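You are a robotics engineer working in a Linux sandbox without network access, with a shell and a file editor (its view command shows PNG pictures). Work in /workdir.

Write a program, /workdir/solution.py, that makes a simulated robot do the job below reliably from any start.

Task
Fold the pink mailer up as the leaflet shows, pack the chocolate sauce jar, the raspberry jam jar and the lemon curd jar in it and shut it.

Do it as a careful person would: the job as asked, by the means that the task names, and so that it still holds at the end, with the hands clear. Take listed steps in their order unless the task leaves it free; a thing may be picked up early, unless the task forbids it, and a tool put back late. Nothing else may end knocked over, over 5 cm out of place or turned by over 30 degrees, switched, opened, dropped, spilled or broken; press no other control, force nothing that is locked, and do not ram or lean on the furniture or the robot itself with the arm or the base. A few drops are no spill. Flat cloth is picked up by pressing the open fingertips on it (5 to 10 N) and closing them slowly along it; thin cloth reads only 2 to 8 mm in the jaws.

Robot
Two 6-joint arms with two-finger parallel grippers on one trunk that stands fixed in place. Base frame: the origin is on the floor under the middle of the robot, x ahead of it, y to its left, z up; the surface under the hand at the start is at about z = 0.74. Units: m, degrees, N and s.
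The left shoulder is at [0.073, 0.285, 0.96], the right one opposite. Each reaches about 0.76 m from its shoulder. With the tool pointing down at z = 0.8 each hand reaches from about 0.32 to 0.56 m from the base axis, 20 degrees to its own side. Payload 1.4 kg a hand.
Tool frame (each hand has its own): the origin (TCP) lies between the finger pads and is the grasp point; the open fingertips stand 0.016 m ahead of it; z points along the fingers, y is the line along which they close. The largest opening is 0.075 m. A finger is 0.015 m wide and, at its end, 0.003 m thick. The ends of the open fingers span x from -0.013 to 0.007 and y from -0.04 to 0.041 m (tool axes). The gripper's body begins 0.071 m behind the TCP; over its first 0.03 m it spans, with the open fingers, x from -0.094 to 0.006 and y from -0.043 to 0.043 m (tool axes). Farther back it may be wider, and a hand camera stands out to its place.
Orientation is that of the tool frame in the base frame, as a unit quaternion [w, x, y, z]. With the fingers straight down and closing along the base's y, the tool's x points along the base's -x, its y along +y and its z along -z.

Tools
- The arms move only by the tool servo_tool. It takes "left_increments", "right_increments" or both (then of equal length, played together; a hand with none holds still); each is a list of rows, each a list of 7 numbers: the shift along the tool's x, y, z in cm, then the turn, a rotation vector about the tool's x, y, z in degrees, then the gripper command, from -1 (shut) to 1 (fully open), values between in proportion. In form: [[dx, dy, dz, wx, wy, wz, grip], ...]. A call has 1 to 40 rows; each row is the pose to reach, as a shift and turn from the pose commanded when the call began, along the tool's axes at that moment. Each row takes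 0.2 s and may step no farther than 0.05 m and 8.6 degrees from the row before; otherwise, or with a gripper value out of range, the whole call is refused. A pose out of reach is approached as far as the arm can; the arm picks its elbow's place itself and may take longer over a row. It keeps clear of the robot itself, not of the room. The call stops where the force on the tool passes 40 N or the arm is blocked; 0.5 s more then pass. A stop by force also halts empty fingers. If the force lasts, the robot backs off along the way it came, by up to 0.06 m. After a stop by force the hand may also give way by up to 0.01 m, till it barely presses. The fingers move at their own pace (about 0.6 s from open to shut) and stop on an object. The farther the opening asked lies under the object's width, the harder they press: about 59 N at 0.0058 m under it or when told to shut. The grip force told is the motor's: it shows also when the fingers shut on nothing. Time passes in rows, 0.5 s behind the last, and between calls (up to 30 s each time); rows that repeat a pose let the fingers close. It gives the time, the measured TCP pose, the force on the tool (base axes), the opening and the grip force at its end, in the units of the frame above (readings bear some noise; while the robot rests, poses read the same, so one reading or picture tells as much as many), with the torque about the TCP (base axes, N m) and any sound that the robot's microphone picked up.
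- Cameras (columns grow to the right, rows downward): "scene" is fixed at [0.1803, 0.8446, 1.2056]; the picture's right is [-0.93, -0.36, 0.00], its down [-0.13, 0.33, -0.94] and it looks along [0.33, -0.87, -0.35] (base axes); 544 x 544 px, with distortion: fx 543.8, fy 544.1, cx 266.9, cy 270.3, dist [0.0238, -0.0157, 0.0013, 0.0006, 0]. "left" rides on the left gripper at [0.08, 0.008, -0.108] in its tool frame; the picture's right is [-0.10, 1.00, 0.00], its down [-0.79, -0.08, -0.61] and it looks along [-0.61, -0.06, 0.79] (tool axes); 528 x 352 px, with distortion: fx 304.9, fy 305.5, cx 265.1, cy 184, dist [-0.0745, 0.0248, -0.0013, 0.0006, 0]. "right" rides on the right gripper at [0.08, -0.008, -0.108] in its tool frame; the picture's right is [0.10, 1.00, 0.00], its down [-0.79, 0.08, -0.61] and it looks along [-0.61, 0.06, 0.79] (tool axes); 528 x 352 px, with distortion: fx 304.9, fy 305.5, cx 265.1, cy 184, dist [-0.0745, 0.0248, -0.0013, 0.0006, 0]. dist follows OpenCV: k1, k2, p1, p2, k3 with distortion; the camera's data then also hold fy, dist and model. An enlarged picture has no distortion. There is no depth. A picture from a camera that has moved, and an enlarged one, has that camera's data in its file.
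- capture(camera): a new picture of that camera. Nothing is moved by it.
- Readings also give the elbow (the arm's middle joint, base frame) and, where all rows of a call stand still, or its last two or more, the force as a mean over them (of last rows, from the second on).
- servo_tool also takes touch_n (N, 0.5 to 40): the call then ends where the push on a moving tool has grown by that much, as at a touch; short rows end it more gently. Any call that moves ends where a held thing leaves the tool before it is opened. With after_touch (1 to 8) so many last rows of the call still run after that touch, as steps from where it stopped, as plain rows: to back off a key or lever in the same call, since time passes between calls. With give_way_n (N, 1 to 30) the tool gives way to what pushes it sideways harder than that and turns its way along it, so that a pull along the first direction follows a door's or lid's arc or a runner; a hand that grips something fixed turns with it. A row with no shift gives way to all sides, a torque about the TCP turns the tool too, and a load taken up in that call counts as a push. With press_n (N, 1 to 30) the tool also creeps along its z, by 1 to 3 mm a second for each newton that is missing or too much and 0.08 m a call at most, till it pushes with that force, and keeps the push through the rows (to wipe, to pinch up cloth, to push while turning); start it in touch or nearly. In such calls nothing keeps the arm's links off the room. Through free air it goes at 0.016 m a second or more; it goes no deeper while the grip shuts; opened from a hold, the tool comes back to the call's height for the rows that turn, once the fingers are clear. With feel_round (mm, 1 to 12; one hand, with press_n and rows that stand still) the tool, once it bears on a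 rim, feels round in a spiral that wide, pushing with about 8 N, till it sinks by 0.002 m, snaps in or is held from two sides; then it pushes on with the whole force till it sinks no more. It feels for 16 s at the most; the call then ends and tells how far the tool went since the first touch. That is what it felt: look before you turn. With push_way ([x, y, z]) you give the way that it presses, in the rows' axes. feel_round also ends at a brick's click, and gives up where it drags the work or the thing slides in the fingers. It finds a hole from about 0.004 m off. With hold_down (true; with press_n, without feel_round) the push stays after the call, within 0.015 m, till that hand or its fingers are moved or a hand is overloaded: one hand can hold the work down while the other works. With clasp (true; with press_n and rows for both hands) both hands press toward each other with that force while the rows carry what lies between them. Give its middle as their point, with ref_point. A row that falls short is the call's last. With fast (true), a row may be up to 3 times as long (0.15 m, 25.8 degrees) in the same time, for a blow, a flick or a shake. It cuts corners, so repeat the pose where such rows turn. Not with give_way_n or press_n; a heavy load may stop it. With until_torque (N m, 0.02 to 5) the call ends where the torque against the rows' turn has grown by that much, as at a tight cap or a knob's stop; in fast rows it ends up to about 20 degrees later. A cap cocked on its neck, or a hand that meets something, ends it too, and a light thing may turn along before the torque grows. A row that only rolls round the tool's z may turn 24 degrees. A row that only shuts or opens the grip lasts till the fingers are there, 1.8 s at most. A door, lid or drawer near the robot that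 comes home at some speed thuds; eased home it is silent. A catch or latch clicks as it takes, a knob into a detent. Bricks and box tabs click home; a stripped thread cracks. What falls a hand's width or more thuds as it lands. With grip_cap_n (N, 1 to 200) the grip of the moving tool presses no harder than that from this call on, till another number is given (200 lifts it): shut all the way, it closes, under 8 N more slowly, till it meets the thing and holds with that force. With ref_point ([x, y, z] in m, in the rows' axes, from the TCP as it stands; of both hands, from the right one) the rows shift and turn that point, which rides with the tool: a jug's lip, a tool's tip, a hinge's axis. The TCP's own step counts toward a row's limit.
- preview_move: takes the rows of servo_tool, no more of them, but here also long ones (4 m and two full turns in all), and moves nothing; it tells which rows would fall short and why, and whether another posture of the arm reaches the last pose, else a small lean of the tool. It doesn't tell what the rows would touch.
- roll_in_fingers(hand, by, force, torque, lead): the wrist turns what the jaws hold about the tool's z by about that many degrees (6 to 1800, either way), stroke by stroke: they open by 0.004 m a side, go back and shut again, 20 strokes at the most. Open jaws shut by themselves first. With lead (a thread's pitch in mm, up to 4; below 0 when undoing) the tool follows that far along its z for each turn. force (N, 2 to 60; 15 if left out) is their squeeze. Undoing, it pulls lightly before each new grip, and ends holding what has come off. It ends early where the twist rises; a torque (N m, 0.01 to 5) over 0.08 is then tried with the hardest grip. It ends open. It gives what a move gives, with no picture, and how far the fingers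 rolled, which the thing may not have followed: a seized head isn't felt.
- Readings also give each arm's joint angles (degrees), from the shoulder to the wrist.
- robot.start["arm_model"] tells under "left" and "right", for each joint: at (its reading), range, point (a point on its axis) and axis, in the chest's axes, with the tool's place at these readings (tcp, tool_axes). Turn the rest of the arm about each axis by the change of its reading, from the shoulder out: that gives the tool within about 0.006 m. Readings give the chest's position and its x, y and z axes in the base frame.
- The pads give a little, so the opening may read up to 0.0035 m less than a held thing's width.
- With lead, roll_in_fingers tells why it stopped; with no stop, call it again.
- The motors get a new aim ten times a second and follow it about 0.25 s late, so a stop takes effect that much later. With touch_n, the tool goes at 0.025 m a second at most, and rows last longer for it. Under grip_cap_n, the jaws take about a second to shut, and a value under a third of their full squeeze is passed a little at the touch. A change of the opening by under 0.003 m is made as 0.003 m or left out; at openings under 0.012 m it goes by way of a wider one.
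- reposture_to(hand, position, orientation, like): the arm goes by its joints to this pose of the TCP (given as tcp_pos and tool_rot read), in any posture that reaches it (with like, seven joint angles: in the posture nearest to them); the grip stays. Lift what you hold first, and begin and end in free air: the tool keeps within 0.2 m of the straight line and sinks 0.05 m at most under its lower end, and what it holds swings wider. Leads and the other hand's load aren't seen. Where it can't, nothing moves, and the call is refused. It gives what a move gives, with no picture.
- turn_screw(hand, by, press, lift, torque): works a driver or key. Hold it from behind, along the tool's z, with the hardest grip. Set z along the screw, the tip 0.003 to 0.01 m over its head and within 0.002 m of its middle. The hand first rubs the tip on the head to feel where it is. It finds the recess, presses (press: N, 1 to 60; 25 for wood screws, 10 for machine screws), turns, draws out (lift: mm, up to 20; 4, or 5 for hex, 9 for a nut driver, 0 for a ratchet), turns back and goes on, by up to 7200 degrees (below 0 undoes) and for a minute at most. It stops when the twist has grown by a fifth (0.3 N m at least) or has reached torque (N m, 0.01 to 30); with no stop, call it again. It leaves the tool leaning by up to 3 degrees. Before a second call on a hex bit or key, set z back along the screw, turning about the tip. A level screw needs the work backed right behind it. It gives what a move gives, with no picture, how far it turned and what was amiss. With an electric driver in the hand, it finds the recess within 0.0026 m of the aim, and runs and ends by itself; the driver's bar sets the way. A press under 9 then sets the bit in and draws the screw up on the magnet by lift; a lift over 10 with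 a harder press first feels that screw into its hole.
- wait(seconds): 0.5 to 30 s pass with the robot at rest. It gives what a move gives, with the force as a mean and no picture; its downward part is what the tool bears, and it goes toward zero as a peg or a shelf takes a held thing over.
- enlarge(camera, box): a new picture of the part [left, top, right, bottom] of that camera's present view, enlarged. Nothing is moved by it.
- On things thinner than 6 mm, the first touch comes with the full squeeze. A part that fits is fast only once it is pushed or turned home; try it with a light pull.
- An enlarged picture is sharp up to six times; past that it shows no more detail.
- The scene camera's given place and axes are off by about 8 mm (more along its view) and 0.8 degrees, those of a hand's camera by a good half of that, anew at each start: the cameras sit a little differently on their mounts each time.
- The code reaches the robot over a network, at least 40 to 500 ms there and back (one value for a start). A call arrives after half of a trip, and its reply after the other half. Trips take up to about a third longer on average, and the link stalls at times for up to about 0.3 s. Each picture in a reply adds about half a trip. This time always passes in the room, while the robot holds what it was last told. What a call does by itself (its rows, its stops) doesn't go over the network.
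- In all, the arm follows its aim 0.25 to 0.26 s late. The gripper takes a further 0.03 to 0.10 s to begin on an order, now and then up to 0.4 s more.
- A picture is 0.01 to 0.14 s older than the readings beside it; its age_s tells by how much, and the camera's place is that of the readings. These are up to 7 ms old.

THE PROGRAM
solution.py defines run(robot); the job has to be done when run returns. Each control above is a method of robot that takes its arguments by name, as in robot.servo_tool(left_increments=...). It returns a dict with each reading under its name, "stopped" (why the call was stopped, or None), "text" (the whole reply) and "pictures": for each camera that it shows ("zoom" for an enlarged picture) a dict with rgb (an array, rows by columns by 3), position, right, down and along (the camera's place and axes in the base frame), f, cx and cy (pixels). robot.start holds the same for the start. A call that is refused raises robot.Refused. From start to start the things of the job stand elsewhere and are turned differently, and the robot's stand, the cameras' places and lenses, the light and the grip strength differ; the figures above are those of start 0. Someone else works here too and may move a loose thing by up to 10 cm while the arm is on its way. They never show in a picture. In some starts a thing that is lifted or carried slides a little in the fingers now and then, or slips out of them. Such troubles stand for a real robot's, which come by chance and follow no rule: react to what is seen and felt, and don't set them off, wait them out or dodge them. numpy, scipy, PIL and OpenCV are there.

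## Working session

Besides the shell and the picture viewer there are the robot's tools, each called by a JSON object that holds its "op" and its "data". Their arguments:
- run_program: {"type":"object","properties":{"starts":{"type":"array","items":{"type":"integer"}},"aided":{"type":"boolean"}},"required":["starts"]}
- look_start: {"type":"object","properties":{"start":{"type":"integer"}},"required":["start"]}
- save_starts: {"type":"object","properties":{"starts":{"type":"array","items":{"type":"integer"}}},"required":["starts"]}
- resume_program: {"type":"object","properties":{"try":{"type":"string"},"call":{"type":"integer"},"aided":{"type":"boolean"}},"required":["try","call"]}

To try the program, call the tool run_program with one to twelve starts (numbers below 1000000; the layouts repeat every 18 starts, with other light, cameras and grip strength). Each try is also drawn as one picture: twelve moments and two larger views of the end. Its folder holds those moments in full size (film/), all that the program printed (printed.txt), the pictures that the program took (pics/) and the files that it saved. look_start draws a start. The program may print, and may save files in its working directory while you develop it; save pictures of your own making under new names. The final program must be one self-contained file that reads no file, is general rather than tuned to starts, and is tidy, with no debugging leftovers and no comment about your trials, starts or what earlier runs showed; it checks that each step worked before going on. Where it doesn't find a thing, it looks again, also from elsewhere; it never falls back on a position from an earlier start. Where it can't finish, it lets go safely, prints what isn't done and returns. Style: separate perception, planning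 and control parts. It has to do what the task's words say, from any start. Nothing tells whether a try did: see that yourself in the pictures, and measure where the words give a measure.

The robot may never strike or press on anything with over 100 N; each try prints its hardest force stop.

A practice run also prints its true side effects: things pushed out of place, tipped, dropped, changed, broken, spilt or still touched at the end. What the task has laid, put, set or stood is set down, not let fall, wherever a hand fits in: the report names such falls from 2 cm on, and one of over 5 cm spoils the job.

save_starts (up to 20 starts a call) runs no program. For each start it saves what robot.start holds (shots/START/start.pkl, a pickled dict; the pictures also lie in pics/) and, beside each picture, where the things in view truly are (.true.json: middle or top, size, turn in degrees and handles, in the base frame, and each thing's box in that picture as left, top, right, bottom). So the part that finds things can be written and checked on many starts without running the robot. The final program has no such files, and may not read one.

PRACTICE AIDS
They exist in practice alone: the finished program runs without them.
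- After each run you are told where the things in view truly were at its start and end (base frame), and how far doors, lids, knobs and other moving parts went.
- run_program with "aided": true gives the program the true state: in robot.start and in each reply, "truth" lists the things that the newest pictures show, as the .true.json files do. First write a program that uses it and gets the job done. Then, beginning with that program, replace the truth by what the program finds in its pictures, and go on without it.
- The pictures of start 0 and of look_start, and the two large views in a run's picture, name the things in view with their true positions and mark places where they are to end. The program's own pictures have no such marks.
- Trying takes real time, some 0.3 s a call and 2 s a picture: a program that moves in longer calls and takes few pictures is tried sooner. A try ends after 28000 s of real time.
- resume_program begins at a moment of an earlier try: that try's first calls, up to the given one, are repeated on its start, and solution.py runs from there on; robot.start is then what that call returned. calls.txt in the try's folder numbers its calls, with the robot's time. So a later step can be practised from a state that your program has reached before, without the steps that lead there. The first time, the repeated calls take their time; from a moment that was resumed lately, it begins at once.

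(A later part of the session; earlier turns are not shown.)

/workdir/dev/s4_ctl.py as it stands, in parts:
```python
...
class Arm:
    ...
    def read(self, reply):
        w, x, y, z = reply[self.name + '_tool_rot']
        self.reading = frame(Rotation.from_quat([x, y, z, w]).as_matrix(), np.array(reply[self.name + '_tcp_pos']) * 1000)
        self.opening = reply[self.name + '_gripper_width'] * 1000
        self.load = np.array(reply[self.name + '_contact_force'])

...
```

{"op": "run_program", "data": {"starts": [226,218,224,231], "aided": true}}

```text
start 226: the program ran to its end; ended at 1715 s after 931 calls; force stops 1, the hardest at 40 N; side effects: none; picture: runs/075_start226/film.png
truly, at the start (base frame, m): pink mailer middle [0.257, -0.124, 0.741], turned -98.0 degrees; chocolate sauce jar middle [0.477, -0.53, 0.759], turned -128.0 degrees; pink mailer inside top [0.261, -0.124, 0.743], turned -98.0 degrees; raspberry jam jar middle [0.398, 0.117, 0.759], turned 70.0 degrees; lemon curd jar middle [0.627, -0.243, 0.759], turned 54.0 degrees; pink mailer right inner wall middle [0.227, -0.326, 0.741], turned to 0.0 degrees (shut 90.0, open 0.0); pink mailer left outer wall middle [0.277, 0.01, 0.741], turned to -0.0 degrees (shut 90.0, open 0.0); pink mailer left wall top middle [0.282, 0.044, 0.741], turned to 0.0 degrees (shut 90.0, open 0.0); pink mailer left inner wall middle [0.287, 0.078, 0.741], turned to 0.0 degrees (shut 90.0, open 0.0); pink mailer right wall top middle [0.232, -0.292, 0.741], turned to 0.0 degrees (shut 90.0, open 0.0); pink mailer left front ear middle [0.189, 0.012, 0.741], turned to -0.0 degrees (shut 90.0, open 0.0); pink mailer left back ear middle [0.361, -0.013, 0.741], turned to 0.0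 degrees (shut 90.0, open 0.0); pink mailer right back ear middle [0.324, -0.26, 0.741], turned to 0.0 degrees (shut 90.0, open 0.0); pink mailer right outer wall middle [0.237, -0.257, 0.741], turned to -0.0 degrees (shut 90.0, open 0.0); pink mailer right lid wing middle [0.413, -0.264, 0.741], turned to 0.0 degrees (shut 90.0, open 0.0); pink mailer front wall middle [0.17, -0.111, 0.741], turned to 0.0 degrees (shut 90.0, open 0.0)
truly, at the end (base frame, m): pink mailer left wall top middle [0.381, 0.136, 0.804], turned to 90.5 degrees (shut 90.0, open 0.0); pink mailer left outer wall middle [0.381, 0.139, 0.773], turned to 89.6 degrees (shut 90.0, open 0.0); pink mailer left lid wing middle [0.381, 0.124, 0.779], turned to 100.1 degrees (shut 90.0, open 0.0); pink mailer left inner wall middle [0.381, 0.132, 0.773], turned to 88.9 degrees (shut 90.0, open 0.0); pink mailer right wall top middle [0.369, -0.064, 0.805], turned to 85.5 degrees (shut 90.0, open 0.0); pink mailer lid middle [0.375, 0.036, 0.802], turned to 91.2 degrees (shut 90.0, open 0.0); pink mailer right outer wall middle [0.369, -0.067, 0.773], turned to 89.6 degrees (shut 90.0, open 0.0); pink mailer right inner wall middle [0.369, -0.06, 0.774], turned to 93.9 degrees (shut 90.0, open 0.0); pink mailer front wall middle [0.318, 0.039, 0.773], turned to 89.2 degrees (shut 90.0, open 0.0); pink mailer tuck flap middle [0.321, 0.039, 0.772], turned to 88.4 degrees (shut 90.0, open 0.0); pink mailer right lid wing middle [0.371, -0.052, 0.779], turned to 100.0 degrees (shut 90.0, open 0.0); pink mailer back wall middle [0.431, 0.033, 0.773], turned to 91.2 degrees (shut 90.0, open 0.0); mailer leaflet middle [0.657, 0.241, 0.873], turned -85.0 degrees
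truly, parts that move: pink mailer right inner wall turns from 90 (shut) to 0 (open) degrees: 0 at the start, -0.2 to 106.7 on the way, 93.9 at the end; pink mailer left outer wall turns from 90 (shut) to 0 (open) degrees: -0 at the start, -1.3 to 90.5 on the way, 89.6 at the end; pink mailer left wall top turns from 90 (shut) to 0 (open) degrees: 0 at the start, -0.6 to 98.3 on the way, 90.5 at the end; pink mailer left inner wall turns from 90 (shut) to 0 (open) degrees: 0 at the start, -0.4 to 92.4 on the way, 88.9 at the end; pink mailer right wall top turns from 90 (shut) to 0 (open) degrees: 0 at the start, -0.3 to 91.3 on the way, 85.5 at the end; pink mailer left front ear turns from 90 (shut) to 0 (open) degrees: -0 at the start, -9.6 to 171.4 on the way, 89.5 at the end; pink mailer left back ear turns from 90 (shut) to 0 (open) degrees: 0 at the start, -20.5 to 172 on the way, 89.5 at the end; pink mailer right back ear turns from 90 (shut) to 0 (open) degrees: 0 at the start, -20.5 to 172 on the way, 89.5 at the end
lifting the front wall: stopped in row 2 (right hand): the force on the tool passed its limit at 40 N (the readings are from after the stop); the commanded pose is now the measured one

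start 218: the program ran to its end; ended at 1412 s after 919 calls; force stops 0; side effects: none; picture: runs/075_start218/film.png
truly, at the start (base frame, m): pink mailer middle [0.4, 0.119, 0.741], turned -91.0 degrees; chocolate sauce jar middle [0.558, -0.131, 0.759], turned -6.0 degrees; pink mailer inside top [0.404, 0.119, 0.743], turned -91.0 degrees; raspberry jam jar middle [0.402, 0.393, 0.759], turned 152.0 degrees; lemon curd jar middle [0.413, -0.25, 0.759], turned 11.0 degrees; pink mailer left front ear middle [0.315, 0.245, 0.741], turned to -0.0 degrees (shut 90.0, open 0.0); pink mailer right front ear middle [0.312, -0.005, 0.741], turned to -0.0 degrees (shut 90.0, open 0.0); pink mailer left outer wall middle [0.401, 0.254, 0.741], turned to -0.0 degrees (shut 90.0, open 0.0); pink mailer front wall middle [0.312, 0.12, 0.741], turned to 0.0 degrees (shut 90.0, open 0.0); pink mailer left wall top middle [0.402, 0.289, 0.741], turned to 0.0 degrees (shut 90.0, open 0.0); pink mailer right wall top middle [0.398, -0.051, 0.741], turned to 0.0 degrees (shut 90.0, open 0.0); pink mailer right inner wall middle [0.398, -0.085, 0.741], turned to 0.0 degrees (shut 90.0, open 0.0); pink mailer left inner wall middle [0.402, 0.323, 0.741], turned to 0.0 degrees (shut 90.0, open 0.0); pink mailer right outer wall middle [0.398, -0.016, 0.741], turned to -0.0 degrees (shut 90.0, open 0.0); pink mailer left back ear middle [0.488, 0.243, 0.741], turned to 0.0 degrees (shut 90.0, open 0.0); pink mailer back wall middle [0.488, 0.118, 0.741], turned to -0.0 degrees (shut 90.0, open 0.0)
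truly, at the end (base frame, m): pink mailer left wall top middle [0.357, 0.147, 0.805], turned to 90.1 degrees (shut 90.0, open 0.0); pink mailer left outer wall middle [0.357, 0.15, 0.773], turned to 89.6 degrees (shut 90.0, open 0.0); pink mailer left lid wing middle [0.357, 0.137, 0.779], turned to 95.2 degrees (shut 90.0, open 0.0); pink mailer left inner wall middle [0.356, 0.143, 0.774], turned to 89.2 degrees (shut 90.0, open 0.0); pink mailer right wall top middle [0.349, -0.053, 0.805], turned to 83.8 degrees (shut 90.0, open 0.0); pink mailer lid middle [0.353, 0.047, 0.802], turned to 91.2 degrees (shut 90.0, open 0.0); pink mailer right outer wall middle [0.349, -0.056, 0.773], turned to 89.6 degrees (shut 90.0, open 0.0); pink mailer right inner wall middle [0.349, -0.049, 0.774], turned to 95.5 degrees (shut 90.0, open 0.0); pink mailer right lid wing middle [0.35, -0.043, 0.779], turned to 95.5 degrees (shut 90.0, open 0.0); pink mailer front wall middle [0.296, 0.049, 0.773], turned to 89.2 degrees (shut 90.0, open 0.0); pink mailer tuck flap middle [0.299, 0.049, 0.772], turned to 88.4 degrees (shut 90.0, open 0.0); pink mailer back wall middle [0.408, 0.045, 0.773], turned to 91.2 degrees (shut 90.0, open 0.0)
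truly, parts that move: pink mailer left front ear turns from 90 (shut) to 0 (open) degrees: -0 at the start, -9.4 to 171.8 on the way, 89.5 at the end; pink mailer right front ear turns from 90 (shut) to 0 (open) degrees: -0 at the start, -9.4 to 171.9 on the way, 89.5 at the end; pink mailer left outer wall turns from 90 (shut) to 0 (open) degrees: -0 at the start, -0.5 to 90.5 on the way, 89.6 at the end; pink mailer front wall turns from 90 (shut) to 0 (open) degrees: 0 at the start, 0 to 142.9 on the way, 89.2 at the end; pink mailer left wall top turns from 90 (shut) to 0 (open) degrees: 0 at the start, -2.9 to 98.5 on the way, 90.1 at the end; pink mailer right wall top turns from 90 (shut) to 0 (open) degrees: 0 at the start, -0.3 to 85.1 on the way, 83.8 at the end; pink mailer right inner wall turns from 90 (shut) to 0 (open) degrees: 0 at the start, -0.1 to 110 on the way, 95.5 at the end; pink mailer left inner wall turns from 90 (shut) to 0 (open) degrees: 0 at the start, -0.8 to 98.2 on the way, 89.2 at the end
packing the raspberry jam jar: the raspberry jam jar seems to have been moved

start 224: the program ran to its end; ended at 1474 s after 913 calls; force stops 0; side effects: none; picture: runs/075_start224/film.png
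truly, at the start (base frame, m): pink mailer middle [0.308, 0.031, 0.741], turned -91.0 degrees; chocolate sauce jar middle [0.445, -0.166, 0.759], turned 17.0 degrees; pink mailer inside top [0.312, 0.031, 0.743], turned -91.0 degrees; raspberry jam jar middle [0.532, 0.355, 0.759], turned -63.0 degrees; lemon curd jar middle [0.673, -0.127, 0.759], turned -131.0 degrees; pink mailer left wall top middle [0.312, 0.201, 0.741], turned to 0.0 degrees (shut 90.0, open 0.0); pink mailer left inner wall middle [0.313, 0.235, 0.741], turned to 0.0 degrees (shut 90.0, open 0.0); pink mailer left outer wall middle [0.311, 0.166, 0.741], turned to -0.0 degrees (shut 90.0, open 0.0); pink mailer left back ear middle [0.397, 0.154, 0.741], turned to 0.0 degrees (shut 90.0, open 0.0); pink mailer left front ear middle [0.224, 0.158, 0.741], turned to -0.0 degrees (shut 90.0, open 0.0); pink mailer left lid wing middle [0.485, 0.142, 0.741], turned to 0.0 degrees (shut 90.0, open 0.0); pink mailer right outer wall middle [0.304, -0.104, 0.741], turned to -0.0 degrees (shut 90.0, open 0.0); pink mailer right front ear middle [0.218, -0.092, 0.741], turned to -0.0 degrees (shut 90.0, open 0.0); pink mailer right wall top middle [0.303, -0.139, 0.741], turned to 0.0 degrees (shut 90.0, open 0.0); pink mailer back wall middle [0.396, 0.029, 0.741], turned to -0.0 degrees (shut 90.0, open 0.0); pink mailer right inner wall middle [0.302, -0.173, 0.741], turned to 0.0 degrees (shut 90.0, open 0.0)
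truly, at the end (base frame, m): pink mailer left wall top middle [0.375, 0.145, 0.805], turned to 90.3 degrees (shut 90.0, open 0.0); pink mailer left outer wall middle [0.375, 0.148, 0.773], turned to 89.6 degrees (shut 90.0, open 0.0); pink mailer left lid wing middle [0.375, 0.134, 0.779], turned to 96.8 degrees (shut 90.0, open 0.0); pink mailer left inner wall middle [0.375, 0.141, 0.773], turned to 89.0 degrees (shut 90.0, open 0.0); pink mailer right wall top middle [0.364, -0.055, 0.805], turned to 83.3 degrees (shut 90.0, open 0.0); pink mailer lid middle [0.37, 0.045, 0.802], turned to 91.2 degrees (shut 90.0, open 0.0); pink mailer right outer wall middle [0.364, -0.058, 0.773], turned to 89.6 degrees (shut 90.0, open 0.0); pink mailer right inner wall middle [0.364, -0.051, 0.774], turned to 96.0 degrees (shut 90.0, open 0.0); pink mailer right lid wing middle [0.366, -0.044, 0.779], turned to 97.7 degrees (shut 90.0, open 0.0); pink mailer front wall middle [0.313, 0.048, 0.773], turned to 89.2 degrees (shut 90.0, open 0.0); pink mailer tuck flap middle [0.316, 0.048, 0.772], turned to 88.4 degrees (shut 90.0, open 0.0); pink mailer back wall middle [0.425, 0.042, 0.773], turned to 91.2 degrees (shut 90.0, open 0.0)
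truly, parts that move: pink mailer left wall top turns from 90 (shut) to 0 (open) degrees: 0 at the start, -1.7 to 99 on the way, 90.3 at the end; pink mailer left inner wall turns from 90 (shut) to 0 (open) degrees: 0 at the start, -0.7 to 97.1 on the way, 89 at the end; pink mailer left outer wall turns from 90 (shut) to 0 (open) degrees: -0 at the start, -1.1 to 90.5 on the way, 89.6 at the end; pink mailer left back ear turns from 90 (shut) to 0 (open) degrees: 0 at the start, -20.1 to 172 on the way, 89.5 at the end; pink mailer left front ear turns from 90 (shut) to 0 (open) degrees: -0 at the start, -8.6 to 171.5 on the way, 89.5 at the end; pink mailer left lid wing turns from 90 (shut) to 0 (open) degrees: 0 at the start, 0 to 172 on the way, 96.8 at the end; pink mailer right outer wall turns from 90 (shut) to 0 (open) degrees: -0 at the start, -0.1 to 90.6 on the way, 89.6 at the end; pink mailer right front ear turns from 90 (shut) to 0 (open) degrees: -0 at the start, -8.6 to 168.7 on the way, 89.5 at the end
packing the raspberry jam jar: a hand did not get to its place

start 231: the program ran to its end; ended at 1262 s after 778 calls; force stops 0; side effects: none; picture: runs/075_start231/film.png
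truly, at the start (base frame, m): pink mailer middle [0.298, -0.132, 0.741], turned -78.0 degrees; chocolate sauce jar middle [0.478, -0.273, 0.759], turned -43.0 degrees; pink mailer inside top [0.302, -0.131, 0.743], turned -78.0 degrees; raspberry jam jar middle [0.485, 0.124, 0.759], turned -174.0 degrees; lemon curd jar middle [0.496, -0.522, 0.759], turned 85.0 degrees; pink mailer left outer wall middle [0.269, 0.0, 0.741], turned to -0.0 degrees (shut 90.0, open 0.0); pink mailer left wall top middle [0.261, 0.034, 0.741], turned to 0.0 degrees (shut 90.0, open 0.0); pink mailer right inner wall middle [0.342, -0.331, 0.741], turned to 0.0 degrees (shut 90.0, open 0.0); pink mailer left back ear middle [0.356, 0.009, 0.741], turned to 0.0 degrees (shut 90.0, open 0.0); pink mailer left inner wall middle [0.254, 0.067, 0.741], turned to 0.0 degrees (shut 90.0, open 0.0); pink mailer right wall top middle [0.334, -0.298, 0.741], turned to 0.0 degrees (shut 90.0, open 0.0); pink mailer front wall middle [0.212, -0.151, 0.741], turned to 0.0 degrees (shut 90.0, open 0.0); pink mailer back wall middle [0.384, -0.113, 0.741], turned to -0.0 degrees (shut 90.0, open 0.0); pink mailer right outer wall middle [0.327, -0.264, 0.741], turned to -0.0 degrees (shut 90.0, open 0.0); pink mailer right front ear middle [0.24, -0.273, 0.741], turned to -0.0 degrees (shut 90.0, open 0.0); pink mailer left lid wing middle [0.444, 0.018, 0.741], turned to 0.0 degrees (shut 90.0, open 0.0)
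truly, at the end (base frame, m): pink mailer middle [0.367, 0.082, 0.741], turned -89.0 degrees; chocolate sauce jar middle [0.454, -0.332, 0.759], turned 19.0 degrees; pink mailer inside top [0.371, 0.082, 0.743], turned -89.0 degrees; raspberry jam jar middle [0.443, 0.385, 0.759], turned -174.0 degrees; lemon curd jar middle [0.496, -0.522, 0.759], turned 85.0 degrees; pink mailer left lid wing middle [0.421, 0.198, 0.86], turned to 0.6 degrees (shut 90.0, open 0.0); pink mailer left wall top middle [0.365, 0.182, 0.805], turned to 89.9 degrees (shut 90.0, open 0.0); pink mailer right lid wing middle [0.426, -0.032, 0.86], turned to 0.1 degrees (shut 90.0, open 0.0); pink mailer right wall top middle [0.37, -0.06, 0.795], turned to 42.6 degrees (shut 90.0, open 0.0); pink mailer right inner wall middle [0.369, -0.03, 0.809], turned to 64.9 degrees (shut 90.0, open 0.0); pink mailer left outer wall middle [0.365, 0.186, 0.773], turned to 89.6 degrees (shut 90.0, open 0.0); pink mailer left inner wall middle [0.365, 0.179, 0.774], turned to 89.5 degrees (shut 90.0, open 0.0); pink mailer left front ear middle [0.334, 0.182, 0.771], turned to 89.5 degrees (shut 90.0, open 0.0); pink mailer left back ear middle [0.397, 0.183, 0.772], turned to 89.5 degrees (shut 90.0, open 0.0); pink mailer tuck flap middle [0.424, 0.083, 0.942], turned to 0.0 degrees (shut 90.0, open 0.0); pink mailer lid middle [0.423, 0.083, 0.859], turned to -0.1 degrees (shut 90.0, open 0.0)
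truly, parts that move: pink mailer left outer wall turns from 90 (shut) to 0 (open) degrees: -0 at the start, -1.1 to 90.4 on the way, 89.6 at the end; pink mailer left wall top turns from 90 (shut) to 0 (open) degrees: 0 at the start, -0.4 to 92.8 on the way, 89.9 at the end; pink mailer right inner wall turns from 90 (shut) to 0 (open) degrees: 0 at the start, -0.6 to 107.5 on the way, 64.9 at the end; pink mailer left back ear turns from 90 (shut) to 0 (open) degrees: 0 at the start, -18.9 to 172 on the way, 89.5 at the end; pink mailer left inner wall turns from 90 (shut) to 0 (open) degrees: 0 at the start, -0.2 to 105.5 on the way, 89.5 at the end; pink mailer right wall top turns from 90 (shut) to 0 (open) degrees: 0 at the start, -0.7 to 85.8 on the way, 42.6 at the end; pink mailer front wall turns from 90 (shut) to 0 (open) degrees: 0 at the start, 0 to 143.4 on the way, 90.4 at the end; pink mailer back wall turns from 90 (shut) to 0 (open) degrees: -0 at the start, -0.2 to 145.3 on the way, 90 at the end
locking the right inner wall: the tabs did not click
moving the mailer: the mailer seems to have been moved
opening the lid: a hand did not get to its place
moving the mailer: the mailer seems to have been moved
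opening the lid: a hand did not get to its place
moving the mailer: the mailer seems to have been moved
opening the lid: the mailer seems to have been moved
opening the lid: a hand did not get to its place
```

```bash
cd /workdir; for s in 226 218 224; do echo "--- $s"; grep -E "TROUBLE|STOP|FAILED|OOR|release|close look|jars|== CK.*(end|lifting|moving)" runs/075_start$s/log.txt | cut -c1-190; done
```

```text
--- 226
   jars rasp [382. 130.] choc [ 481. -521.] lemo [ 623. -230.] | true rasp [388.  124.8] t0 choc [ 477.8 -520.8] t0 lemo [ 623.  -231.3] t0
   close look 0.57 [ 4. -4.]
   jars choc [ 480. -521.] lemo [ 623. -231.] rasp [266. 332.] | true rasp [266.6 327.8] t0 choc [ 477.8 -520.8] t0 lemo [ 623.  -231.3] t0
== CK 104 moving the mailer t=183.8 (296 -83 -107) 
== CK 128 moving the mailer t=223.5 (354 -34 -119) 
#140 STOP stopped in row 2 (right hand): the force on the tool passed its limit at 40 N (the readings are from after the stop); the commanded pose is now the measured one
TROUBLE stopped in row 2 (right hand): the force on the tool passed its limit at 40 N (the readings are from after the stop); the commanded pose is now the measured one
== CK 154 lifting the front wall t=293.2 (353 -34 -119) front:9
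== CK 183 lifting the front wall t=376.4 (354 -37 -119) front:61
== CK 343 moving the mailer t=685.9 (353 42 -90) lfe:-2 lbe:-7 rbe:-7 front:79 back:78 rfe:-2
== CK 528 moving the mailer t=1005.6 (361 45 -90) low:44 rbe:95 row:45 front:79 back:68
   close look 0.52 [-3. -4.]
   jars choc [ 480. -521.] lemo [ 623. -231.] rasp in [-58.2  12.1] | true rasp [380.7  81.7] t0 choc [ 477.8 -520.8] t0 lemo [ 623.  -231.3] t0
   close look 0.54 [1. 4.]
   jars choc [ 480. -522.] rasp in [-59.4  13.3] lemo in [-9.9 -4.3] | true rasp [379.8  80.7] t0 choc [ 477.8 -520.8] t0 lemo [359.5  34.3] t0
   close look 0.39 [ 0. -3.]
   jars rasp in [-59.   11.9] lemo in [-11.  -6.] choc in [54.  10.1] | true rasp [380.8  80.7] t0 choc [379.4 -20.4] t0 lemo [361.5  33.3] t0
== CK 825 moving the mailer t=1529.8 (354 45 -91) lid:-15 lW:100 tuck:6
== CK 931 end t=1714.5 (366 43 -92) rwt:86 rW:100 lid:91 lW:100 tuck:88
--- 218
   jars rasp [409. 391.] choc [ 557. -140.] lemo [ 418. -255.] | true rasp [410.4 390.1] t0 choc [ 566.4 -133.9] t0 lemo [ 421.4 -252.9] t0
   close look 0.55 [3. 2.]
   jars choc [ 556. -140.] lemo [ 419. -254.] rasp [470. 410.] | true rasp [471.4 411.1] t0 choc [ 566.4 -133.9] t0 lemo [ 421.4 -252.9] t0
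   close look 0.48 [3. 4.]
   jars lemo [ 418. -253.] rasp [470. 410.] choc [ 271. -336.] | true rasp [471.4 411.1] t0 choc [ 275.4 -335.9] t0 lemo [ 421.4 -252.9] t0
   close look 0.61 [-2.  0.]
   jars rasp [469. 410.] choc [ 271. -336.] lemo [ 425. -331.] | true rasp [471.4 411.1] t0 choc [ 275.4 -335.9] t0 lemo [ 428.4 -328.9] t0
== CK 151 moving the mailer t=212.2 (386 48 -104) 
== CK 175 moving the mailer t=243.9 (355 -31 -120) 
== CK 208 lifting the front wall t=330.1 (357 -34 -120) front:62
== CK 302 moving the mailer t=486.2 (350 42 -90) front:77 lbe:-6 back:76 rbe:-6
== CK 483 moving the mailer t=747.9 (359 45 -90) low:44 front:78 row:44 back:69
   close look 0.06 [12. 18.]
TROUBLE the raspberry jam jar seems to have been moved
   jars rasp [447. 337.] choc [ 271. -337.] lemo [ 426. -330.] | true rasp [449.4 336.1] t0 choc [ 275.4 -335.9] t0 lemo [ 428.4 -328.9] t0
   close look 0.17 [ 3. -1.]
   jars choc [ 271. -337.] lemo [ 425. -330.] rasp in [-41.8  10.7] | true rasp [372.4  87.1] t0 choc [ 275.4 -335.9] t0 lemo [ 428.4 -328.9] t0
   close look 0.57 [-2.  0.]
   jars choc [ 271. -337.] rasp in [-42.   11.2] lemo in [  9. -10.] | true rasp [370.4  87.1] t0 choc [ 275.4 -335.9] t0 lemo [350.4  36.1] t0
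   close look 0.43 [-1.  2.]
   jars rasp in [-41.6  11.4] lemo in [-1.3 -8. ] choc in [51.5 12.2] | true rasp [372.4  87.1] t0 choc [376.4 -14.9] t0 lemo [353.4  35.1] t0
== CK 812 moving the mailer t=1254.7 (353 44 -90) rwt:84 riw:95 lid:-14 lW:96 tuck:7
== CK 919 end t=1412.3 (361 44 -92) rwt:84 riw:96 lid:91 lW:95 rW:96 tuck:88
--- 224
   jars rasp [520. 354.] choc [ 437. -170.] lemo [ 654. -124.] | true rasp [526.2 349.9] t0 choc [ 431.6 -169.7] t0 lemo [ 660.1 -134.1] t0
   close look 0.48 [-6.  1.]
   jars rasp [520. 355.] lemo [ 653. -120.] choc [ 423. -329.] | true rasp [526.2 349.9] t0 choc [ 416.2 -327.5] t0 lemo [ 660.1 -134.1] t0
   close look 0.59 [ 4. -9.]
   jars rasp [521. 354.] choc [ 424. -328.] lemo [ 275. -340.] | true rasp [526.2 349.9] t0 choc [ 416.2 -327.5] t0 lemo [ 268.1 -335.3] t0
== CK 130 moving the mailer t=196.9 (338 -27 -116) 
== CK 155 moving the mailer t=229.5 (350 -30 -120) 
== CK 186 lifting the front wall t=336.7 (352 -33 -120) front:61
== CK 285 moving the mailer t=504.8 (352 43 -91) lbe:-7 back:77 rbe:-7 front:76
== CK 467 moving the mailer t=783.5 (360 46 -91) low:44 row:44 back:67 front:77
== CK 586 moving the mailer t=988.6 (353 46 -91) rwt:84 riw:96
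   close look 0.35 [1. 1.]
TROUBLE a hand did not get to its place
   jars rasp [549. 299.] choc [ 423. -329.] lemo [ 275. -340.] | true rasp [555.4 295.5] t0 choc [ 416.2 -327.5] t0 lemo [ 268.1 -335.3] t0
   close look 0.37 [2. 0.]
   jars choc [ 424. -329.] lemo [ 276. -340.] rasp in [-41.8  12.5] | true rasp [364.2  79.3] t0 choc [ 416.2 -327.5] t0 lemo [ 268.1 -335.3] t0
   close look 0.46 [-4.  0.]
   jars lemo [ 276. -340.] rasp in [-39.9  11.4] choc in [10.9 -9.1] | true rasp [364.2  79.3] t0 choc [343.5  28.6] t0 lemo [ 268.1 -335.3] t0
   close look 0.49 [-2. -4.]
   jars rasp in [-40.5  12. ] choc in [ 9.5 -9.5] lemo in [59.7 12. ] | true rasp [366.2  78.3] t0 choc [347.4  26.5] t0 lemo [370.7 -20.8] t0
== CK 846 moving the mailer t=1365.7 (355 43 -91) lW:97 rwt:83 riw:96 lid:-15 rW:98 tuck:8
== CK 913 end t=1474.4 (360 42 -94) lW:97 rwt:83 riw:96 lid:91 rW:98 tuck:88
```

```bash
cd /workdir && sed -n '/-- locking the right/,$p' runs/075_start231/log.txt | grep -v sweep | cut -c1-170 | head -120
```

```text
-- locking the right inner wall 3
-- moving the mailer 6
   glance 0.75 0.97 1359 [-1.8  0.5 -0.2]
#478 pinched front wall r [-52 -60  35] miss [1 0 0] w2.2/55 F [-1  0  0] (333 43 -90) low:44 front:85 back:65 row:44
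   survey 0.80 0.97
== CK 491 moving the mailer t=789.3 (360 45 -91) low:43 front:79 back:65 row:44
   error [-1.3 -0.5  0. ] 
   glance 0.74 0.99 1731 [1.5 0.8 0.1]
#497 on ears l [-100   -1   61] miss [ 0 12  3] w52.8/0 F [ 0 -1  4] (360 45 -91) low:34 front:79 back:77 row:44
#498 ears 73 l [-101    0   59] miss [1 7 2] w43.4/0 F [-1  0  6] (360 45 -91) low:34 front:81 back:78 row:44
#499 ears 79 l [-100    1   58] miss [0 3 0] w39.8/0 F [0 0 7] (360 45 -91) low:33 front:82 back:78 row:44
#500 ears 85 l [-98   2  57] miss [-2 -1 -2] w33.2/0 F [ 0 -1  7] (360 45 -91) low:33 lbe:95 front:85 back:80 row:44 lfe:94
#501 ears 92 l [-99   3  55] miss [-1 -5 -4] w26.4/0 F [0 0 8] (360 45 -91) low:32 lbe:95 front:87 back:82 row:44 lfe:95
#502 ears held l [-97   3  56] miss [-3 -5 -6] w26.0/0 F [ 0 -1 13] (360 45 -91) low:32 lbe:96 front:87 back:82 row:44 lfe:95
#512 roll 130 r [-73   3 107] miss [ 0  0 -1] w32.8/0 F [-2 -1  2] (360 45 -91) low:32 riw:14 lbe:97 rwt:27 front:87 back:82 row:90 lfe:96
#514 roll 154 r [-55   4  95] miss [-5 -1 -4] w55.8/0 F [-1 -1  2] (360 45 -91) low:32 riw:13 lbe:97 rwt:51 front:87 back:82 row:90 lfe:97
#516 roll 178 r [-54   5  70] miss [ 2 -2  1] w67.8/1 F [-1  0  3] (360 45 -91) low:32 riw:12 lbe:97 rwt:86 front:87 back:82 row:83 lfe:97
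#518 roll 202 r [-56   5  55] miss [-1 -3 -2] w64.8/0 F [0 0 3] (360 45 -91) low:32 riw:46 lbe:97 rwt:70 front:87 back:82 row:85 lfe:97
#520 roll 226 r [-55   6  33] miss [-4 -3 -2] w50.0/1 F [1 1 2] (360 45 -91) low:32 riw:53 lbe:97 rwt:82 front:87 back:82 row:88 lfe:97
#522 roll 250 r [-75   4  16] miss [-1 -2 -2] w30.0/1 F [2 2 1] (360 45 -91) low:32 riw:79 lbe:97 rwt:80 front:87 back:82 row:89 lfe:97
#524 tilted r [-89  35  23] miss [-9  4  0] w30.0/1 F [2 0 0] (362 46 -89) low:32 riw:79 lbe:98 rwt:76 front:88 back:82 row:88 lfe:97
#525 narrow r [-93  41  26] miss [-5 -2 -3] w19.0/1 F [ 0 -1  1] (363 47 -89) low:32 riw:97 lbe:101 rwt:70 front:88 back:82 row:89 lfe:100
#526 palm r [-91  40  16] miss [-7 -1 -1] w19.0/0 F [0 0 7] (363 47 -89) low:32 riw:94 lbe:101 rwt:76 front:88 back:82 row:89 lfe:100
#527 nipped r [-89  40  16] miss [-9 -1 -1] w18.4/12 F [-1  0  8] (364 48 -89) low:32 riw:94 lbe:102 rwt:75 front:89 back:82 row:90 lfe:101
#528 nipped r [-91  39  16] miss [-7  0 -1] w14.6/1 F [2 1 7] (365 49 -89) low:33 riw:104 lbe:104 rwt:71 front:89 back:82 row:90 lfe:103
#529 nipped r [-91  39  16] miss [-7  0 -1] w12.8/0 F [1 0 8] (365 50 -89) low:33 riw:107 lbe:105 rwt:70 front:90 back:82 row:90 lfe:104
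#531 home r [-90  41  17] miss [-8 -2 -4] w18.8/0 F [-1 -1 18] (365 50 -89) low:33 riw:106 lbe:105 rwt:70 front:90 back:82 row:90 lfe:104
#532 tilted r [-98  37  20] miss [0 2 3] w29.8/0 F [-1  1 -1] (365 50 -89) low:33 riw:107 lbe:105 rwt:70 front:90 back:82 row:90 lfe:105
#533 narrow r [-92  39  21] miss [-6  0  2] w18.6/0 F [ 1  0 -1] (365 50 -89) low:33 riw:102 lbe:105 rwt:70 front:90 back:82 row:89 lfe:105
#534 palm r [-90  41  17] miss [-8 -2 -2] w18.4/0 F [ 0 -1  9] (365 50 -89) low:33 riw:100 lbe:105 rwt:73 front:90 back:82 row:89 lfe:105
#535 nipped r [-86  40  16] miss [-12  -1  -1] w18.4/13 F [-1 -2 11] (365 51 -89) low:33 riw:94 lbe:106 rwt:75 front:90 back:82 row:90 lfe:106
#536 nipped r [-87  40  16] miss [-11  -1  -1] w14.0/0 F [2 1 8] (365 53 -89) low:34 riw:104 lbe:108 rwt:71 front:91 back:82 row:90 lfe:109
#537 nipped r [-88  40  17] miss [-10  -1  -2] w12.0/0 F [1 0 8] (365 53 -89) low:34 riw:108 lbe:109 rwt:70 front:91 back:82 row:90 lfe:109
#539 home r [-85  41  17] miss [-13  -2  -4] w18.8/0 F [ 1  0 17] (365 53 -89) low:34 riw:107 lbe:109 rwt:70 front:91 back:82 row:90 lfe:109
#540 tilted r [-98  37  19] miss [0 2 4] w29.8/0 F [ 0  0 -1] (365 53 -89) low:34 riw:107 lbe:109 rwt:70 front:91 back:82 row:90 lfe:109
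#541 narrow r [-90  39  23] miss [-8  0  0] w18.6/0 F [ 2 -1 -1] (365 53 -89) low:34 riw:103 lbe:109 rwt:69 front:91 back:82 row:89 lfe:109
#542 palm r [-90  39  16] miss [-8  0 -1] w18.8/1 F [0 0 5] (365 53 -89) low:34 riw:104 lbe:109 rwt:71 front:91 back:82 row:90 lfe:109
#543 nipped r [-88  40  16] miss [-10  -1  -1] w17.0/0 F [1 1 4] (365 53 -89) low:34 riw:106 lbe:109 rwt:70 front:91 back:82 row:90 lfe:109
#544 nipped r [-88  40  17] miss [-10  -1  -2] w14.2/0 F [2 1 4] (365 53 -89) low:34 riw:106 lbe:109 rwt:69 front:91 back:82 row:90 lfe:109
#545 nipped r [-88  40  16] miss [-10  -1  -1] w12.0/0 F [1 0 5] (365 54 -89) low:34 riw:108 lbe:109 rwt:70 front:91 back:82 row:90 lfe:110
#547 home r [-87  41  17] miss [-11  -2  -4] w19.0/0 F [ 1  0 15] (365 54 -89) low:34 riw:107 lbe:109 rwt:70 front:91 back:82 row:90 lfe:110
TROUBLE the tabs did not click
   survey 0.84 0.98
== CK 561 locking the right inner wall t=938.1 (363 46 -88) low:34 riw:107 rwt:70 front:86 back:82 row:90
   error [-1.2 -0.4 -0.9] rfe+4 rbe+4
-- locking the left inner wall 3
   glance 0.72 0.98 1186 [-1.1  1.2  0.1]
#566 pinched front wall r [-60 -56  37] miss [-1 -1 -1] w2.4/55 F [0 0 1] (365 47 -89) low:34 riw:107 rwt:70 front:87 back:82 row:90
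#579 roll 142 l [-61   4 104] miss [-5 -1 -4] w44.8/0 F [-1 -1  1] (364 47 -89) low:90 lwt:39 riw:83 liw:14 rwt:53 front:89 back:82 row:86
#581 roll 166 l [-53   3  82] miss [-2  0  0] w62.0/1 F [-1 -2  2] (364 47 -89) low:90 lwt:65 riw:83 liw:11 rwt:53 front:89 back:82 row:86
#583 roll 190 l [-54   4  62] miss [ 1 -1 -1] w71.0/1 F [ 0 -1  2] (364 47 -89) low:86 lwt:82 riw:83 liw:20 rwt:53 front:89 back:82 row:86
#585 roll 214 l [-54   3  44] miss [-2 -1 -2] w56.0/0 F [0 2 0] (364 47 -89) low:89 lwt:85 riw:83 liw:36 rwt:53 front:89 back:82 row:86
#587 roll 238 l [-63   7  23] miss [-2 -5 -3] w42.4/0 F [-1  0  2] (364 47 -89) low:90 lwt:91 riw:83 liw:52 rwt:53 front:89 back:82 row:86
#590 tilted l [-91  33  21] miss [-7  6  2] w28.8/1 F [ 1 -1  1] (367 46 -90) low:89 lwt:92 riw:82 liw:64 rwt:53 front:88 back:82 row:85
#591 narrow l [-95  37  23] miss [-3  2  0] w19.6/0 F [1 0 0] (368 45 -90) low:89 lwt:75 riw:82 liw:92 rwt:53 front:88 back:82 row:85
#592 palm l [-93  43  18] miss [-5 -4 -3] w19.2/3 F [0 0 4] (368 45 -90) low:89 lwt:80 riw:82 liw:89 rwt:53 front:88 back:82 row:85
#593 nipped l [-96  38  14] miss [-2  1  1] w16.8/0 F [0 0 9] (370 45 -89) low:89 lwt:73 riw:80 liw:100 rwt:51 front:87 back:82 row:84
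#594 nipped l [-95  37  14] miss [-3  2  1] w15.2/0 F [0 0 8] (370 45 -89) low:90 lwt:70 riw:80 liw:106 rwt:51 front:87 back:82 row:84
#595  > heard: click, click
#595 nipped l [-98  35  12] miss [0 4 3] w12.0/0 F [1 1 5] (370 45 -89) low:90 lwt:81 riw:80 liw:99 rwt:51 front:87 back:82 row:84
#597 home l [-96  37  13] miss [-2  2  0] w19.2/1 F [ 0  0 16] (370 45 -89) low:90 lwt:90 riw:80 liw:90 rwt:51 front:87 back:82 row:84
   survey 0.71 0.97
== CK 611 locking the left inner wall t=1022.2 (374 41 -86) low:90 lwt:90 riw:65 liw:89 rwt:45 front:87 back:88 row:52
   error [-1.1 -0.2  0.1] rfe+4 rbe+5 row+37 riw+69
-- opening the lid 3
-- moving the mailer 6
   glance 0.34 0.99 1174 [ 1.5 -0.3  1.7]
TROUBLE the mailer seems to have been moved
   survey 0.66 0.97
== CK 624 moving the mailer t=1042.7 (374 41 -86) low:90 lwt:90 riw:65 liw:89 rwt:45 front:87 back:88 row:52
   error [0.5 0.8 0.3] lbe+4 rfe+4 rbe+5 row+39 riw+69
-- moving the mailer 5
   glance 0.38 0.99 1213 [ 0.5 -1.1  1.2]
#630 pinched front wall r [-51 -58  34] miss [0 1 1] w2.2/55 F [1 0 0] (375 41 -86) low:90 lwt:90 riw:65 liw:89 rwt:45 front:88 back:88 row:52
   survey 0.69 0.98
== CK 643 moving the mailer t=1068.7 (350 44 -90) low:90 lwt:90 riw:65 liw:89 rwt:45 front:88 back:88 row:52
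   error [-0.6 -0.5 -0.7] rfe+4 rbe+5 row+39 riw+70
   glance 0.49 0.98 1169 [ 0.8 -6.2  1.3]
TROUBLE a hand did not get to its place
   survey 0.69 0.98
== CK 662 opening the lid t=1097.0 (376 73 -91) low:90 lwt:90 riw:65 liw:89 rwt:44 front:90 back:90 row:52
   error [ 0.4 -1.4 -0.1] row+35 riw+70
-- opening the lid 2
-- moving the mailer 6
   glance 0.35 0.99 1194 [-0.8 -0.1  0.4]
TROUBLE the mailer seems to have been moved
   survey 0.67 0.97
== CK 675 moving the mailer t=1115.6 (376 73 -91) low:90 lwt:90 riw:65 liw:89 rwt:44 front:90 back:90 row:52
   error [ 0.2 -1.1 -0. ] row+34 riw+69
-- moving the mailer 5
   glance 0.35 0.99 1189 [-0.6  0.5  0.2]
#681 pinched front wall r [-51 -55  34] miss [-1 -1  1] w2.2/56 F [1 1 1] (379 73 -91) low:90 lwt:90 riw:65 liw:89 rwt:44 front:90 back:90 row:52
   survey 0.70 0.97
== CK 696 moving the mailer t=1144.1 (349 46 -90) low:90 lwt:90 riw:65 liw:89 rwt:44 front:90 back:90 row:52
   error [ 0.  -0.  -0.2] row+37 riw+70
   glance 0.47 0.98 1161 [-0.8 -6.9  0.6]
TROUBLE a hand did not get to its place
   survey 0.67 0.98
== CK 715 opening the lid t=1171.5 (371 75 -90) low:90 lwt:90 riw:65 liw:89 rwt:43 front:90 back:90 row:52
   error [ 0.2 -0.6 -0.3] row+41 riw+73
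-- opening the lid 1
-- moving the mailer 6
   glance 0.32 0.99 1173 [-0.2  0.1  0.3]
TROUBLE the mailer seems to have been moved
   survey 0.65 0.97
== CK 728 moving the mailer t=1190.0 (371 75 -90) low:90 lwt:90 riw:65 liw:89 rwt:43 front:90 back:90 row:52
   error [-0.3 -0.6 -0.2] row+43 riw+74
-- moving the mailer 5
   glance 0.30 0.99 1155 [-0.1  1.7  0.4]
#734 pinched front wall r [-53 -55  35] miss [ 1 -1  1] w2.2/55 F [0 0 2] (373 75 -90) low:90 lwt:90 riw:65 liw:89 rwt:43 front:91 back:90 row:52
   survey 0.64 0.98
== CK 746 moving the mailer t=1215.0 (348 47 -90) low:90 lwt:90 riw:65 liw:90 rwt:43 front:90 back:90 row:52
   error [ 0.4 -0.3 -0.5] rfe+4 row+47 riw+74
   glance 0.39 0.98 1112 [-0.6 -6.1  0.5]
TROUBLE the mailer seems to have been moved
   survey 0.64 0.98
== CK 759 opening the lid t=1233.6 (348 47 -90) low:90 lwt:90 riw:65 liw:90 rwt:43 front:90 back:90 row:52
   error [ 0.3 -0.1 -0.5] rfe+4 row+51 riw+75
-- opening the lid 0
   glance 0.39 0.98 1128 [-1.  -6.9  0.6]
```

```bash
cd /workdir && for r in 074_start201 074_start211 074_start217 075_start226 075_start218 075_start224 075_start231; do echo "-- $r"; grep -E "on ears|ears held|(palm|home) r|click" runs/$r/log.txt | head -6 | cut -c1-170; done; grep -E "error|CK" runs/075_start231/log.txt | sed -n 1,24p | cut -c1-140
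```

```text
-- 074_start201
#449 on ears l [-101    1   62] miss [1 8 1] w47.8/0 F [ 0 -1  6] (358 46 -90) rbe:95 row:45 back:78 lfe:95 low:34 front:77
#453 ears held l [-94   3  57] miss [-6 -5 -7] w28.1/0 F [ 0  0 13] (358 46 -90) rbe:95 row:45 back:82 lfe:102 low:32 lbe:101 front:85
#477  > heard: click, click
#477 palm r [-92  40  16] miss [-6 -1 -1] w19.0/0 F [1 0 6] (363 52 -87) row:90 rwt:81 riw:98 back:83 lfe:114 low:34 lbe:114 front:89
#479 home r [-90  40  15] miss [-8 -1 -2] w19.0/0 F [ 1  1 12] (363 52 -87) row:90 rwt:84 riw:96 back:83 lfe:114 low:34 lbe:114 front:89
#526  > heard: click, click
-- 074_start211
#482 on ears l [-103   -2   61] miss [ 3 11  2] w49.8/0 F [1 0 5] (358 45 -89) row:45 front:80 low:33 back:78
#486 ears held l [-96   2  56] miss [-4 -4 -5] w26.8/0 F [ 0 -1 12] (358 45 -89) row:45 lfe:101 front:88 low:32 back:84 lbe:99
#511 palm r [-90  40  19] miss [-8 -1 -4] w19.3/0 F [ 0  0 10] (364 51 -86) rwt:70 riw:108 row:90 lfe:110 front:91 low:33 back:85 lbe:109
#514  > heard: click, click
#516 home r [-86  40  16] miss [-12  -1  -3] w19.1/0 F [ 1  0 14] (364 52 -86) rwt:88 riw:93 row:90 lfe:111 front:91 low:33 back:85 lbe:110
#564  > heard: click, click
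-- 074_start217
#517 on ears l [-99   0  64] miss [-1 11  0] w52.7/0 F [ 0 -4  5] (357 47 -90) back:76 low:34 front:78 row:44
#522 ears held l [-94   2  57] miss [-6 -4 -7] w26.0/0 F [ 1 -3 15] (358 47 -90) lbe:101 back:85 low:32 lfe:102 front:85 row:44
#546 palm r [-90  43  26] miss [ -8  -4 -11] w18.1/9 F [-2 -5 11] (364 52 -88) lbe:110 back:86 low:32 lfe:109 front:86 rwt:82 riw:86 row:89
#549  > heard: click, click
#551 home r [-90  40  15] miss [-8 -1 -2] w18.7/0 F [ 0 -1 17] (364 53 -88) lbe:112 back:88 low:33 lfe:110 front:86 rwt:89 riw:91 row:90
#596  > heard: click, click
-- 075_start226
#533 on ears l [-102   -1   61] miss [ 2 10  2] w49.8/0 F [ 1 -2  5] (361 45 -90) low:34 rbe:95 row:45 front:79 back:77
#537 ears held l [-97   2  56] miss [-3 -4 -5] w26.4/0 F [ 1 -1 13] (361 45 -90) low:32 lfe:101 lbe:99 rbe:95 row:45 front:85 back:84
#561 palm r [-90  43  24] miss [-8 -4 -9] w18.2/7 F [-1 -4  9] (363 49 -89) riw:89 low:33 rwt:80 lfe:106 lbe:106 row:89 front:86 back:84
#564  > heard: click, click
#566 home r [-89  40  17] miss [-9 -1 -4] w18.8/0 F [ 1  1 14] (364 51 -89) riw:94 low:33 rwt:85 lfe:110 lbe:109 row:90 front:86 back:86
#611  > heard: click, click
-- 075_start218
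#488 on ears l [-100    1   63] miss [0 8 0] w48.8/0 F [0 0 5] (359 45 -90) low:34 front:77 row:44 back:77
#492 ears held l [-94   4  59] miss [-6 -6 -8] w28.1/0 F [ 1 -1 16] (359 45 -90) lfe:101 low:32 front:84 row:44 lbe:99 back:81
#516 palm r [-92  40  16] miss [-6 -1 -1] w18.7/1 F [ 0 -1  6] (360 48 -89) lfe:107 low:32 front:86 rwt:76 riw:95 row:89 lbe:105 back:81
#521 home r [-91  40  17] miss [-7 -1 -4] w19.5/1 F [ 0 -2 17] (361 50 -89) lfe:110 low:33 front:87 rwt:72 riw:101 row:89 lbe:108 back:81
#524 palm r [-91  40  17] miss [-7 -1 -2] w19.1/2 F [ 0 -1 10] (361 51 -89) lfe:110 low:33 front:88 rwt:72 riw:102 row:89 lbe:109 back:81
#527  > heard: click, click
-- 075_start224
#473 on ears l [-101   -3   62] miss [ 1 13  2] w51.3/0 F [ 0 -1  5] (360 46 -91) low:34 row:44 back:77 front:77
#477 ears held l [-95   2  56] miss [-5 -4 -6] w27.6/0 F [ 0 -2 14] (360 46 -91) low:32 lbe:97 lfe:100 row:44 back:82 front:85
#501 palm r [-91  42  20] miss [-7 -3 -5] w17.3/4 F [ 0 -2  7] (365 50 -89) low:32 lbe:107 lfe:108 row:89 rwt:76 back:84 riw:94 front:87
#504  > heard: click, click
#506 home r [-90  38  14] miss [-8  1 -1] w19.1/0 F [ 1  0 14] (365 52 -89) low:33 lbe:110 lfe:110 row:90 rwt:84 back:84 riw:96 front:89
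#551  > heard: click, click
-- 075_start231
#497 on ears l [-100   -1   61] miss [ 0 12  3] w52.8/0 F [ 0 -1  4] (360 45 -91) low:34 front:79 back:77 row:44
#502 ears held l [-97   3  56] miss [-3 -5 -6] w26.0/0 F [ 0 -1 13] (360 45 -91) low:32 lbe:96 front:87 back:82 row:44 lfe:95
#526 palm r [-91  40  16] miss [-7 -1 -1] w19.0/0 F [0 0 7] (363 47 -89) low:32 riw:94 lbe:101 rwt:76 front:88 back:82 row:89 lfe:100
#531 home r [-90  41  17] miss [-8 -2 -4] w18.8/0 F [-1 -1 18] (365 50 -89) low:33 riw:106 lbe:105 rwt:70 front:90 back:82 row:90 lfe:104
#534 palm r [-90  41  17] miss [-8 -2 -2] w18.4/0 F [ 0 -1  9] (365 50 -89) low:33 riw:100 lbe:105 rwt:73 front:90 back:82 row:89 lfe:105
#539 home r [-85  41  17] miss [-13  -2  -4] w18.8/0 F [ 1  0 17] (365 53 -89) low:34 riw:107 lbe:109 rwt:70 front:91 back:82 row:90 lfe:109
== CK 51 calibrated t=80.7 (300 -135 -79) 
   error [ 0.  0. -0.] 
== CK 73 making room t=110.5 (300 -135 -79) 
   error [ 0.  0. -0.] 
== CK 98 making room t=143.5 (300 -135 -79) 
   error [ 0.  0. -0.] 
== CK 129 moving the mailer t=185.1 (322 -80 -99) 
   error [-0.3  0.5 -0.2] 
== CK 154 moving the mailer t=219.4 (353 -34 -118) 
   error [-0.5 -0.7 -0.9] 
== CK 185 lifting the front wall t=315.9 (350 -45 -118) front:52
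   error [-1.2  0.1 -0. ] 
== CK 207 folding the front wall t=350.2 (358 -42 -118) front:75
   error [ 0.8 -1.  -0.4] 
== CK 228 folding the front wall t=384.2 (362 -43 -118) front:79
   error [ 0.5 -0.7 -0.4] 
== CK 289 folding the back wall t=491.5 (321 -17 -110) lbe:-6 front:77 back:80 rbe:-6
   error [-1.7  0.2 -0.8] lbe+6 rbe+6
== CK 307 moving the mailer t=518.6 (350 44 -90) lbe:-6 front:79 back:76 rbe:-6
   error [-0.7 -0.7 -0.4] lbe+6 rbe+6
== CK 356 folding the right ears t=591.2 (350 44 -90) lbe:-6 front:71 back:65 rfe:92 rbe:92
   error [-1.  -0.3 -0.3] lbe+6
== CK 405 folding the left ears t=666.7 (348 44 -89) lbe:92 front:72 back:59 rfe:92 rbe:92 lfe:90
   error [-0.7 -0.9 -1. ] 
```

```bash
cd /workdir && python3 - <<'EOF'
import re
for r in '074_start201 075_start218 075_start224 075_start226'.split():
    t=open(f'runs/{r}/log.txt').read(); a=t.index('== CK',t.index('click')); b=t.index('-- opening')
    print('--',r)
    for l in t[a:b].split('\n'):
        if re.search('CK|pinched|tilted|palm|nipped|home|click|roll 2[35]',l): print(re.sub(r'\[.*\] \(','(',l)[:120])
EOF
```

```text
-- 074_start201
== CK 492 locking the right inner wall t=975.2 (362 53 -88) row:90 rwt:85 riw:95 back:88 low:35 front:89
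#497 pinched front wall r (363 53 -88) row:90 rwt:85 riw:95 back:88 low:35 front:90
#519 roll 250 l (363 53 -88) rwt:85 riw:95 lwt:98 liw:59
#521 tilted l (365 52 -88) rwt:85 riw:95 lwt:98 liw:56
#523 palm l (367 51 -89) rwt:85 riw:95 lwt:81
#524 nipped l (367 51 -89) rwt:85 riw:95 lwt:71 liw:104
#525 nipped l (367 51 -89) rwt:85 riw:95 lwt:71 liw:104
#526  > heard: click, click
#526 nipped l (367 51 -89) rwt:85 riw:95 lwt:85
#528 home l (367 51 -89) rwt:85 riw:95
== CK 542 locking the left inner wall t=1084.2 (365 48 -89) rwt:85 riw:95
-- 075_start218
== CK 542 locking the right inner wall t=863.5 (360 54 -89) low:34 front:88 rwt:85 riw:94 row:90 back:88
#547 pinched front wall r (361 54 -90) low:34 front:90 rwt:85 riw:94 row:90 back:88
#569 roll 238 l (361 54 -90) lwt:98 rwt:85 liw:46
#572 tilted l (362 54 -90) lwt:98 rwt:85 liw:57
#574 palm l (364 53 -91) lwt:83 rwt:85 liw:84
#575 nipped l (364 53 -90) lwt:74 rwt:85 liw:98
#576  > heard: click, click
#576 nipped l (364 53 -90) rwt:85
#578 home l (364 53 -90) rwt:85
== CK 592 locking the left inner wall t=943.8 (363 51 -90) rwt:85
-- 075_start224
== CK 519 locking the right inner wall t=879.0 (365 52 -89) low:33 row:90 rwt:84 back:88 riw:95 front:89
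#525 pinched front wall r (367 52 -89) low:33 row:90 rwt:84 back:88 riw:95 front:90
#547 roll 250 l (368 52 -89) lwt:99 liw:61 rwt:84 riw:95
#549 tilted l (371 50 -91) lwt:98 liw:59 rwt:84 riw:95
#551  > heard: click, click
#551 palm l (373 48 -91) lwt:82 liw:97 rwt:84 riw:95
#553 home l (373 48 -91) rwt:84 riw:95
== CK 567 locking the left inner wall t=960.9 (370 44 -90) rwt:84 riw:95
-- 075_start226
== CK 579 locking the right inner wall t=1106.7 (363 52 -89) riw:93 low:34 rwt:86 row:90 front:86 back:88
#584 pinched front wall r (366 52 -90) riw:93 low:34 rwt:86 row:90 front:89 back:88
#606 roll 250 l (366 51 -90) lwt:98 liw:59
#608 tilted l (368 50 -91) lwt:98 liw:59
#610 palm l (369 49 -91) lwt:84 liw:83
#611  > heard: click, click
#611 nipped l (368 48 -91) 
#613 home l (368 48 -91) 
== CK 627 locking the left inner wall t=1195.8 (368 47 -90) 
```

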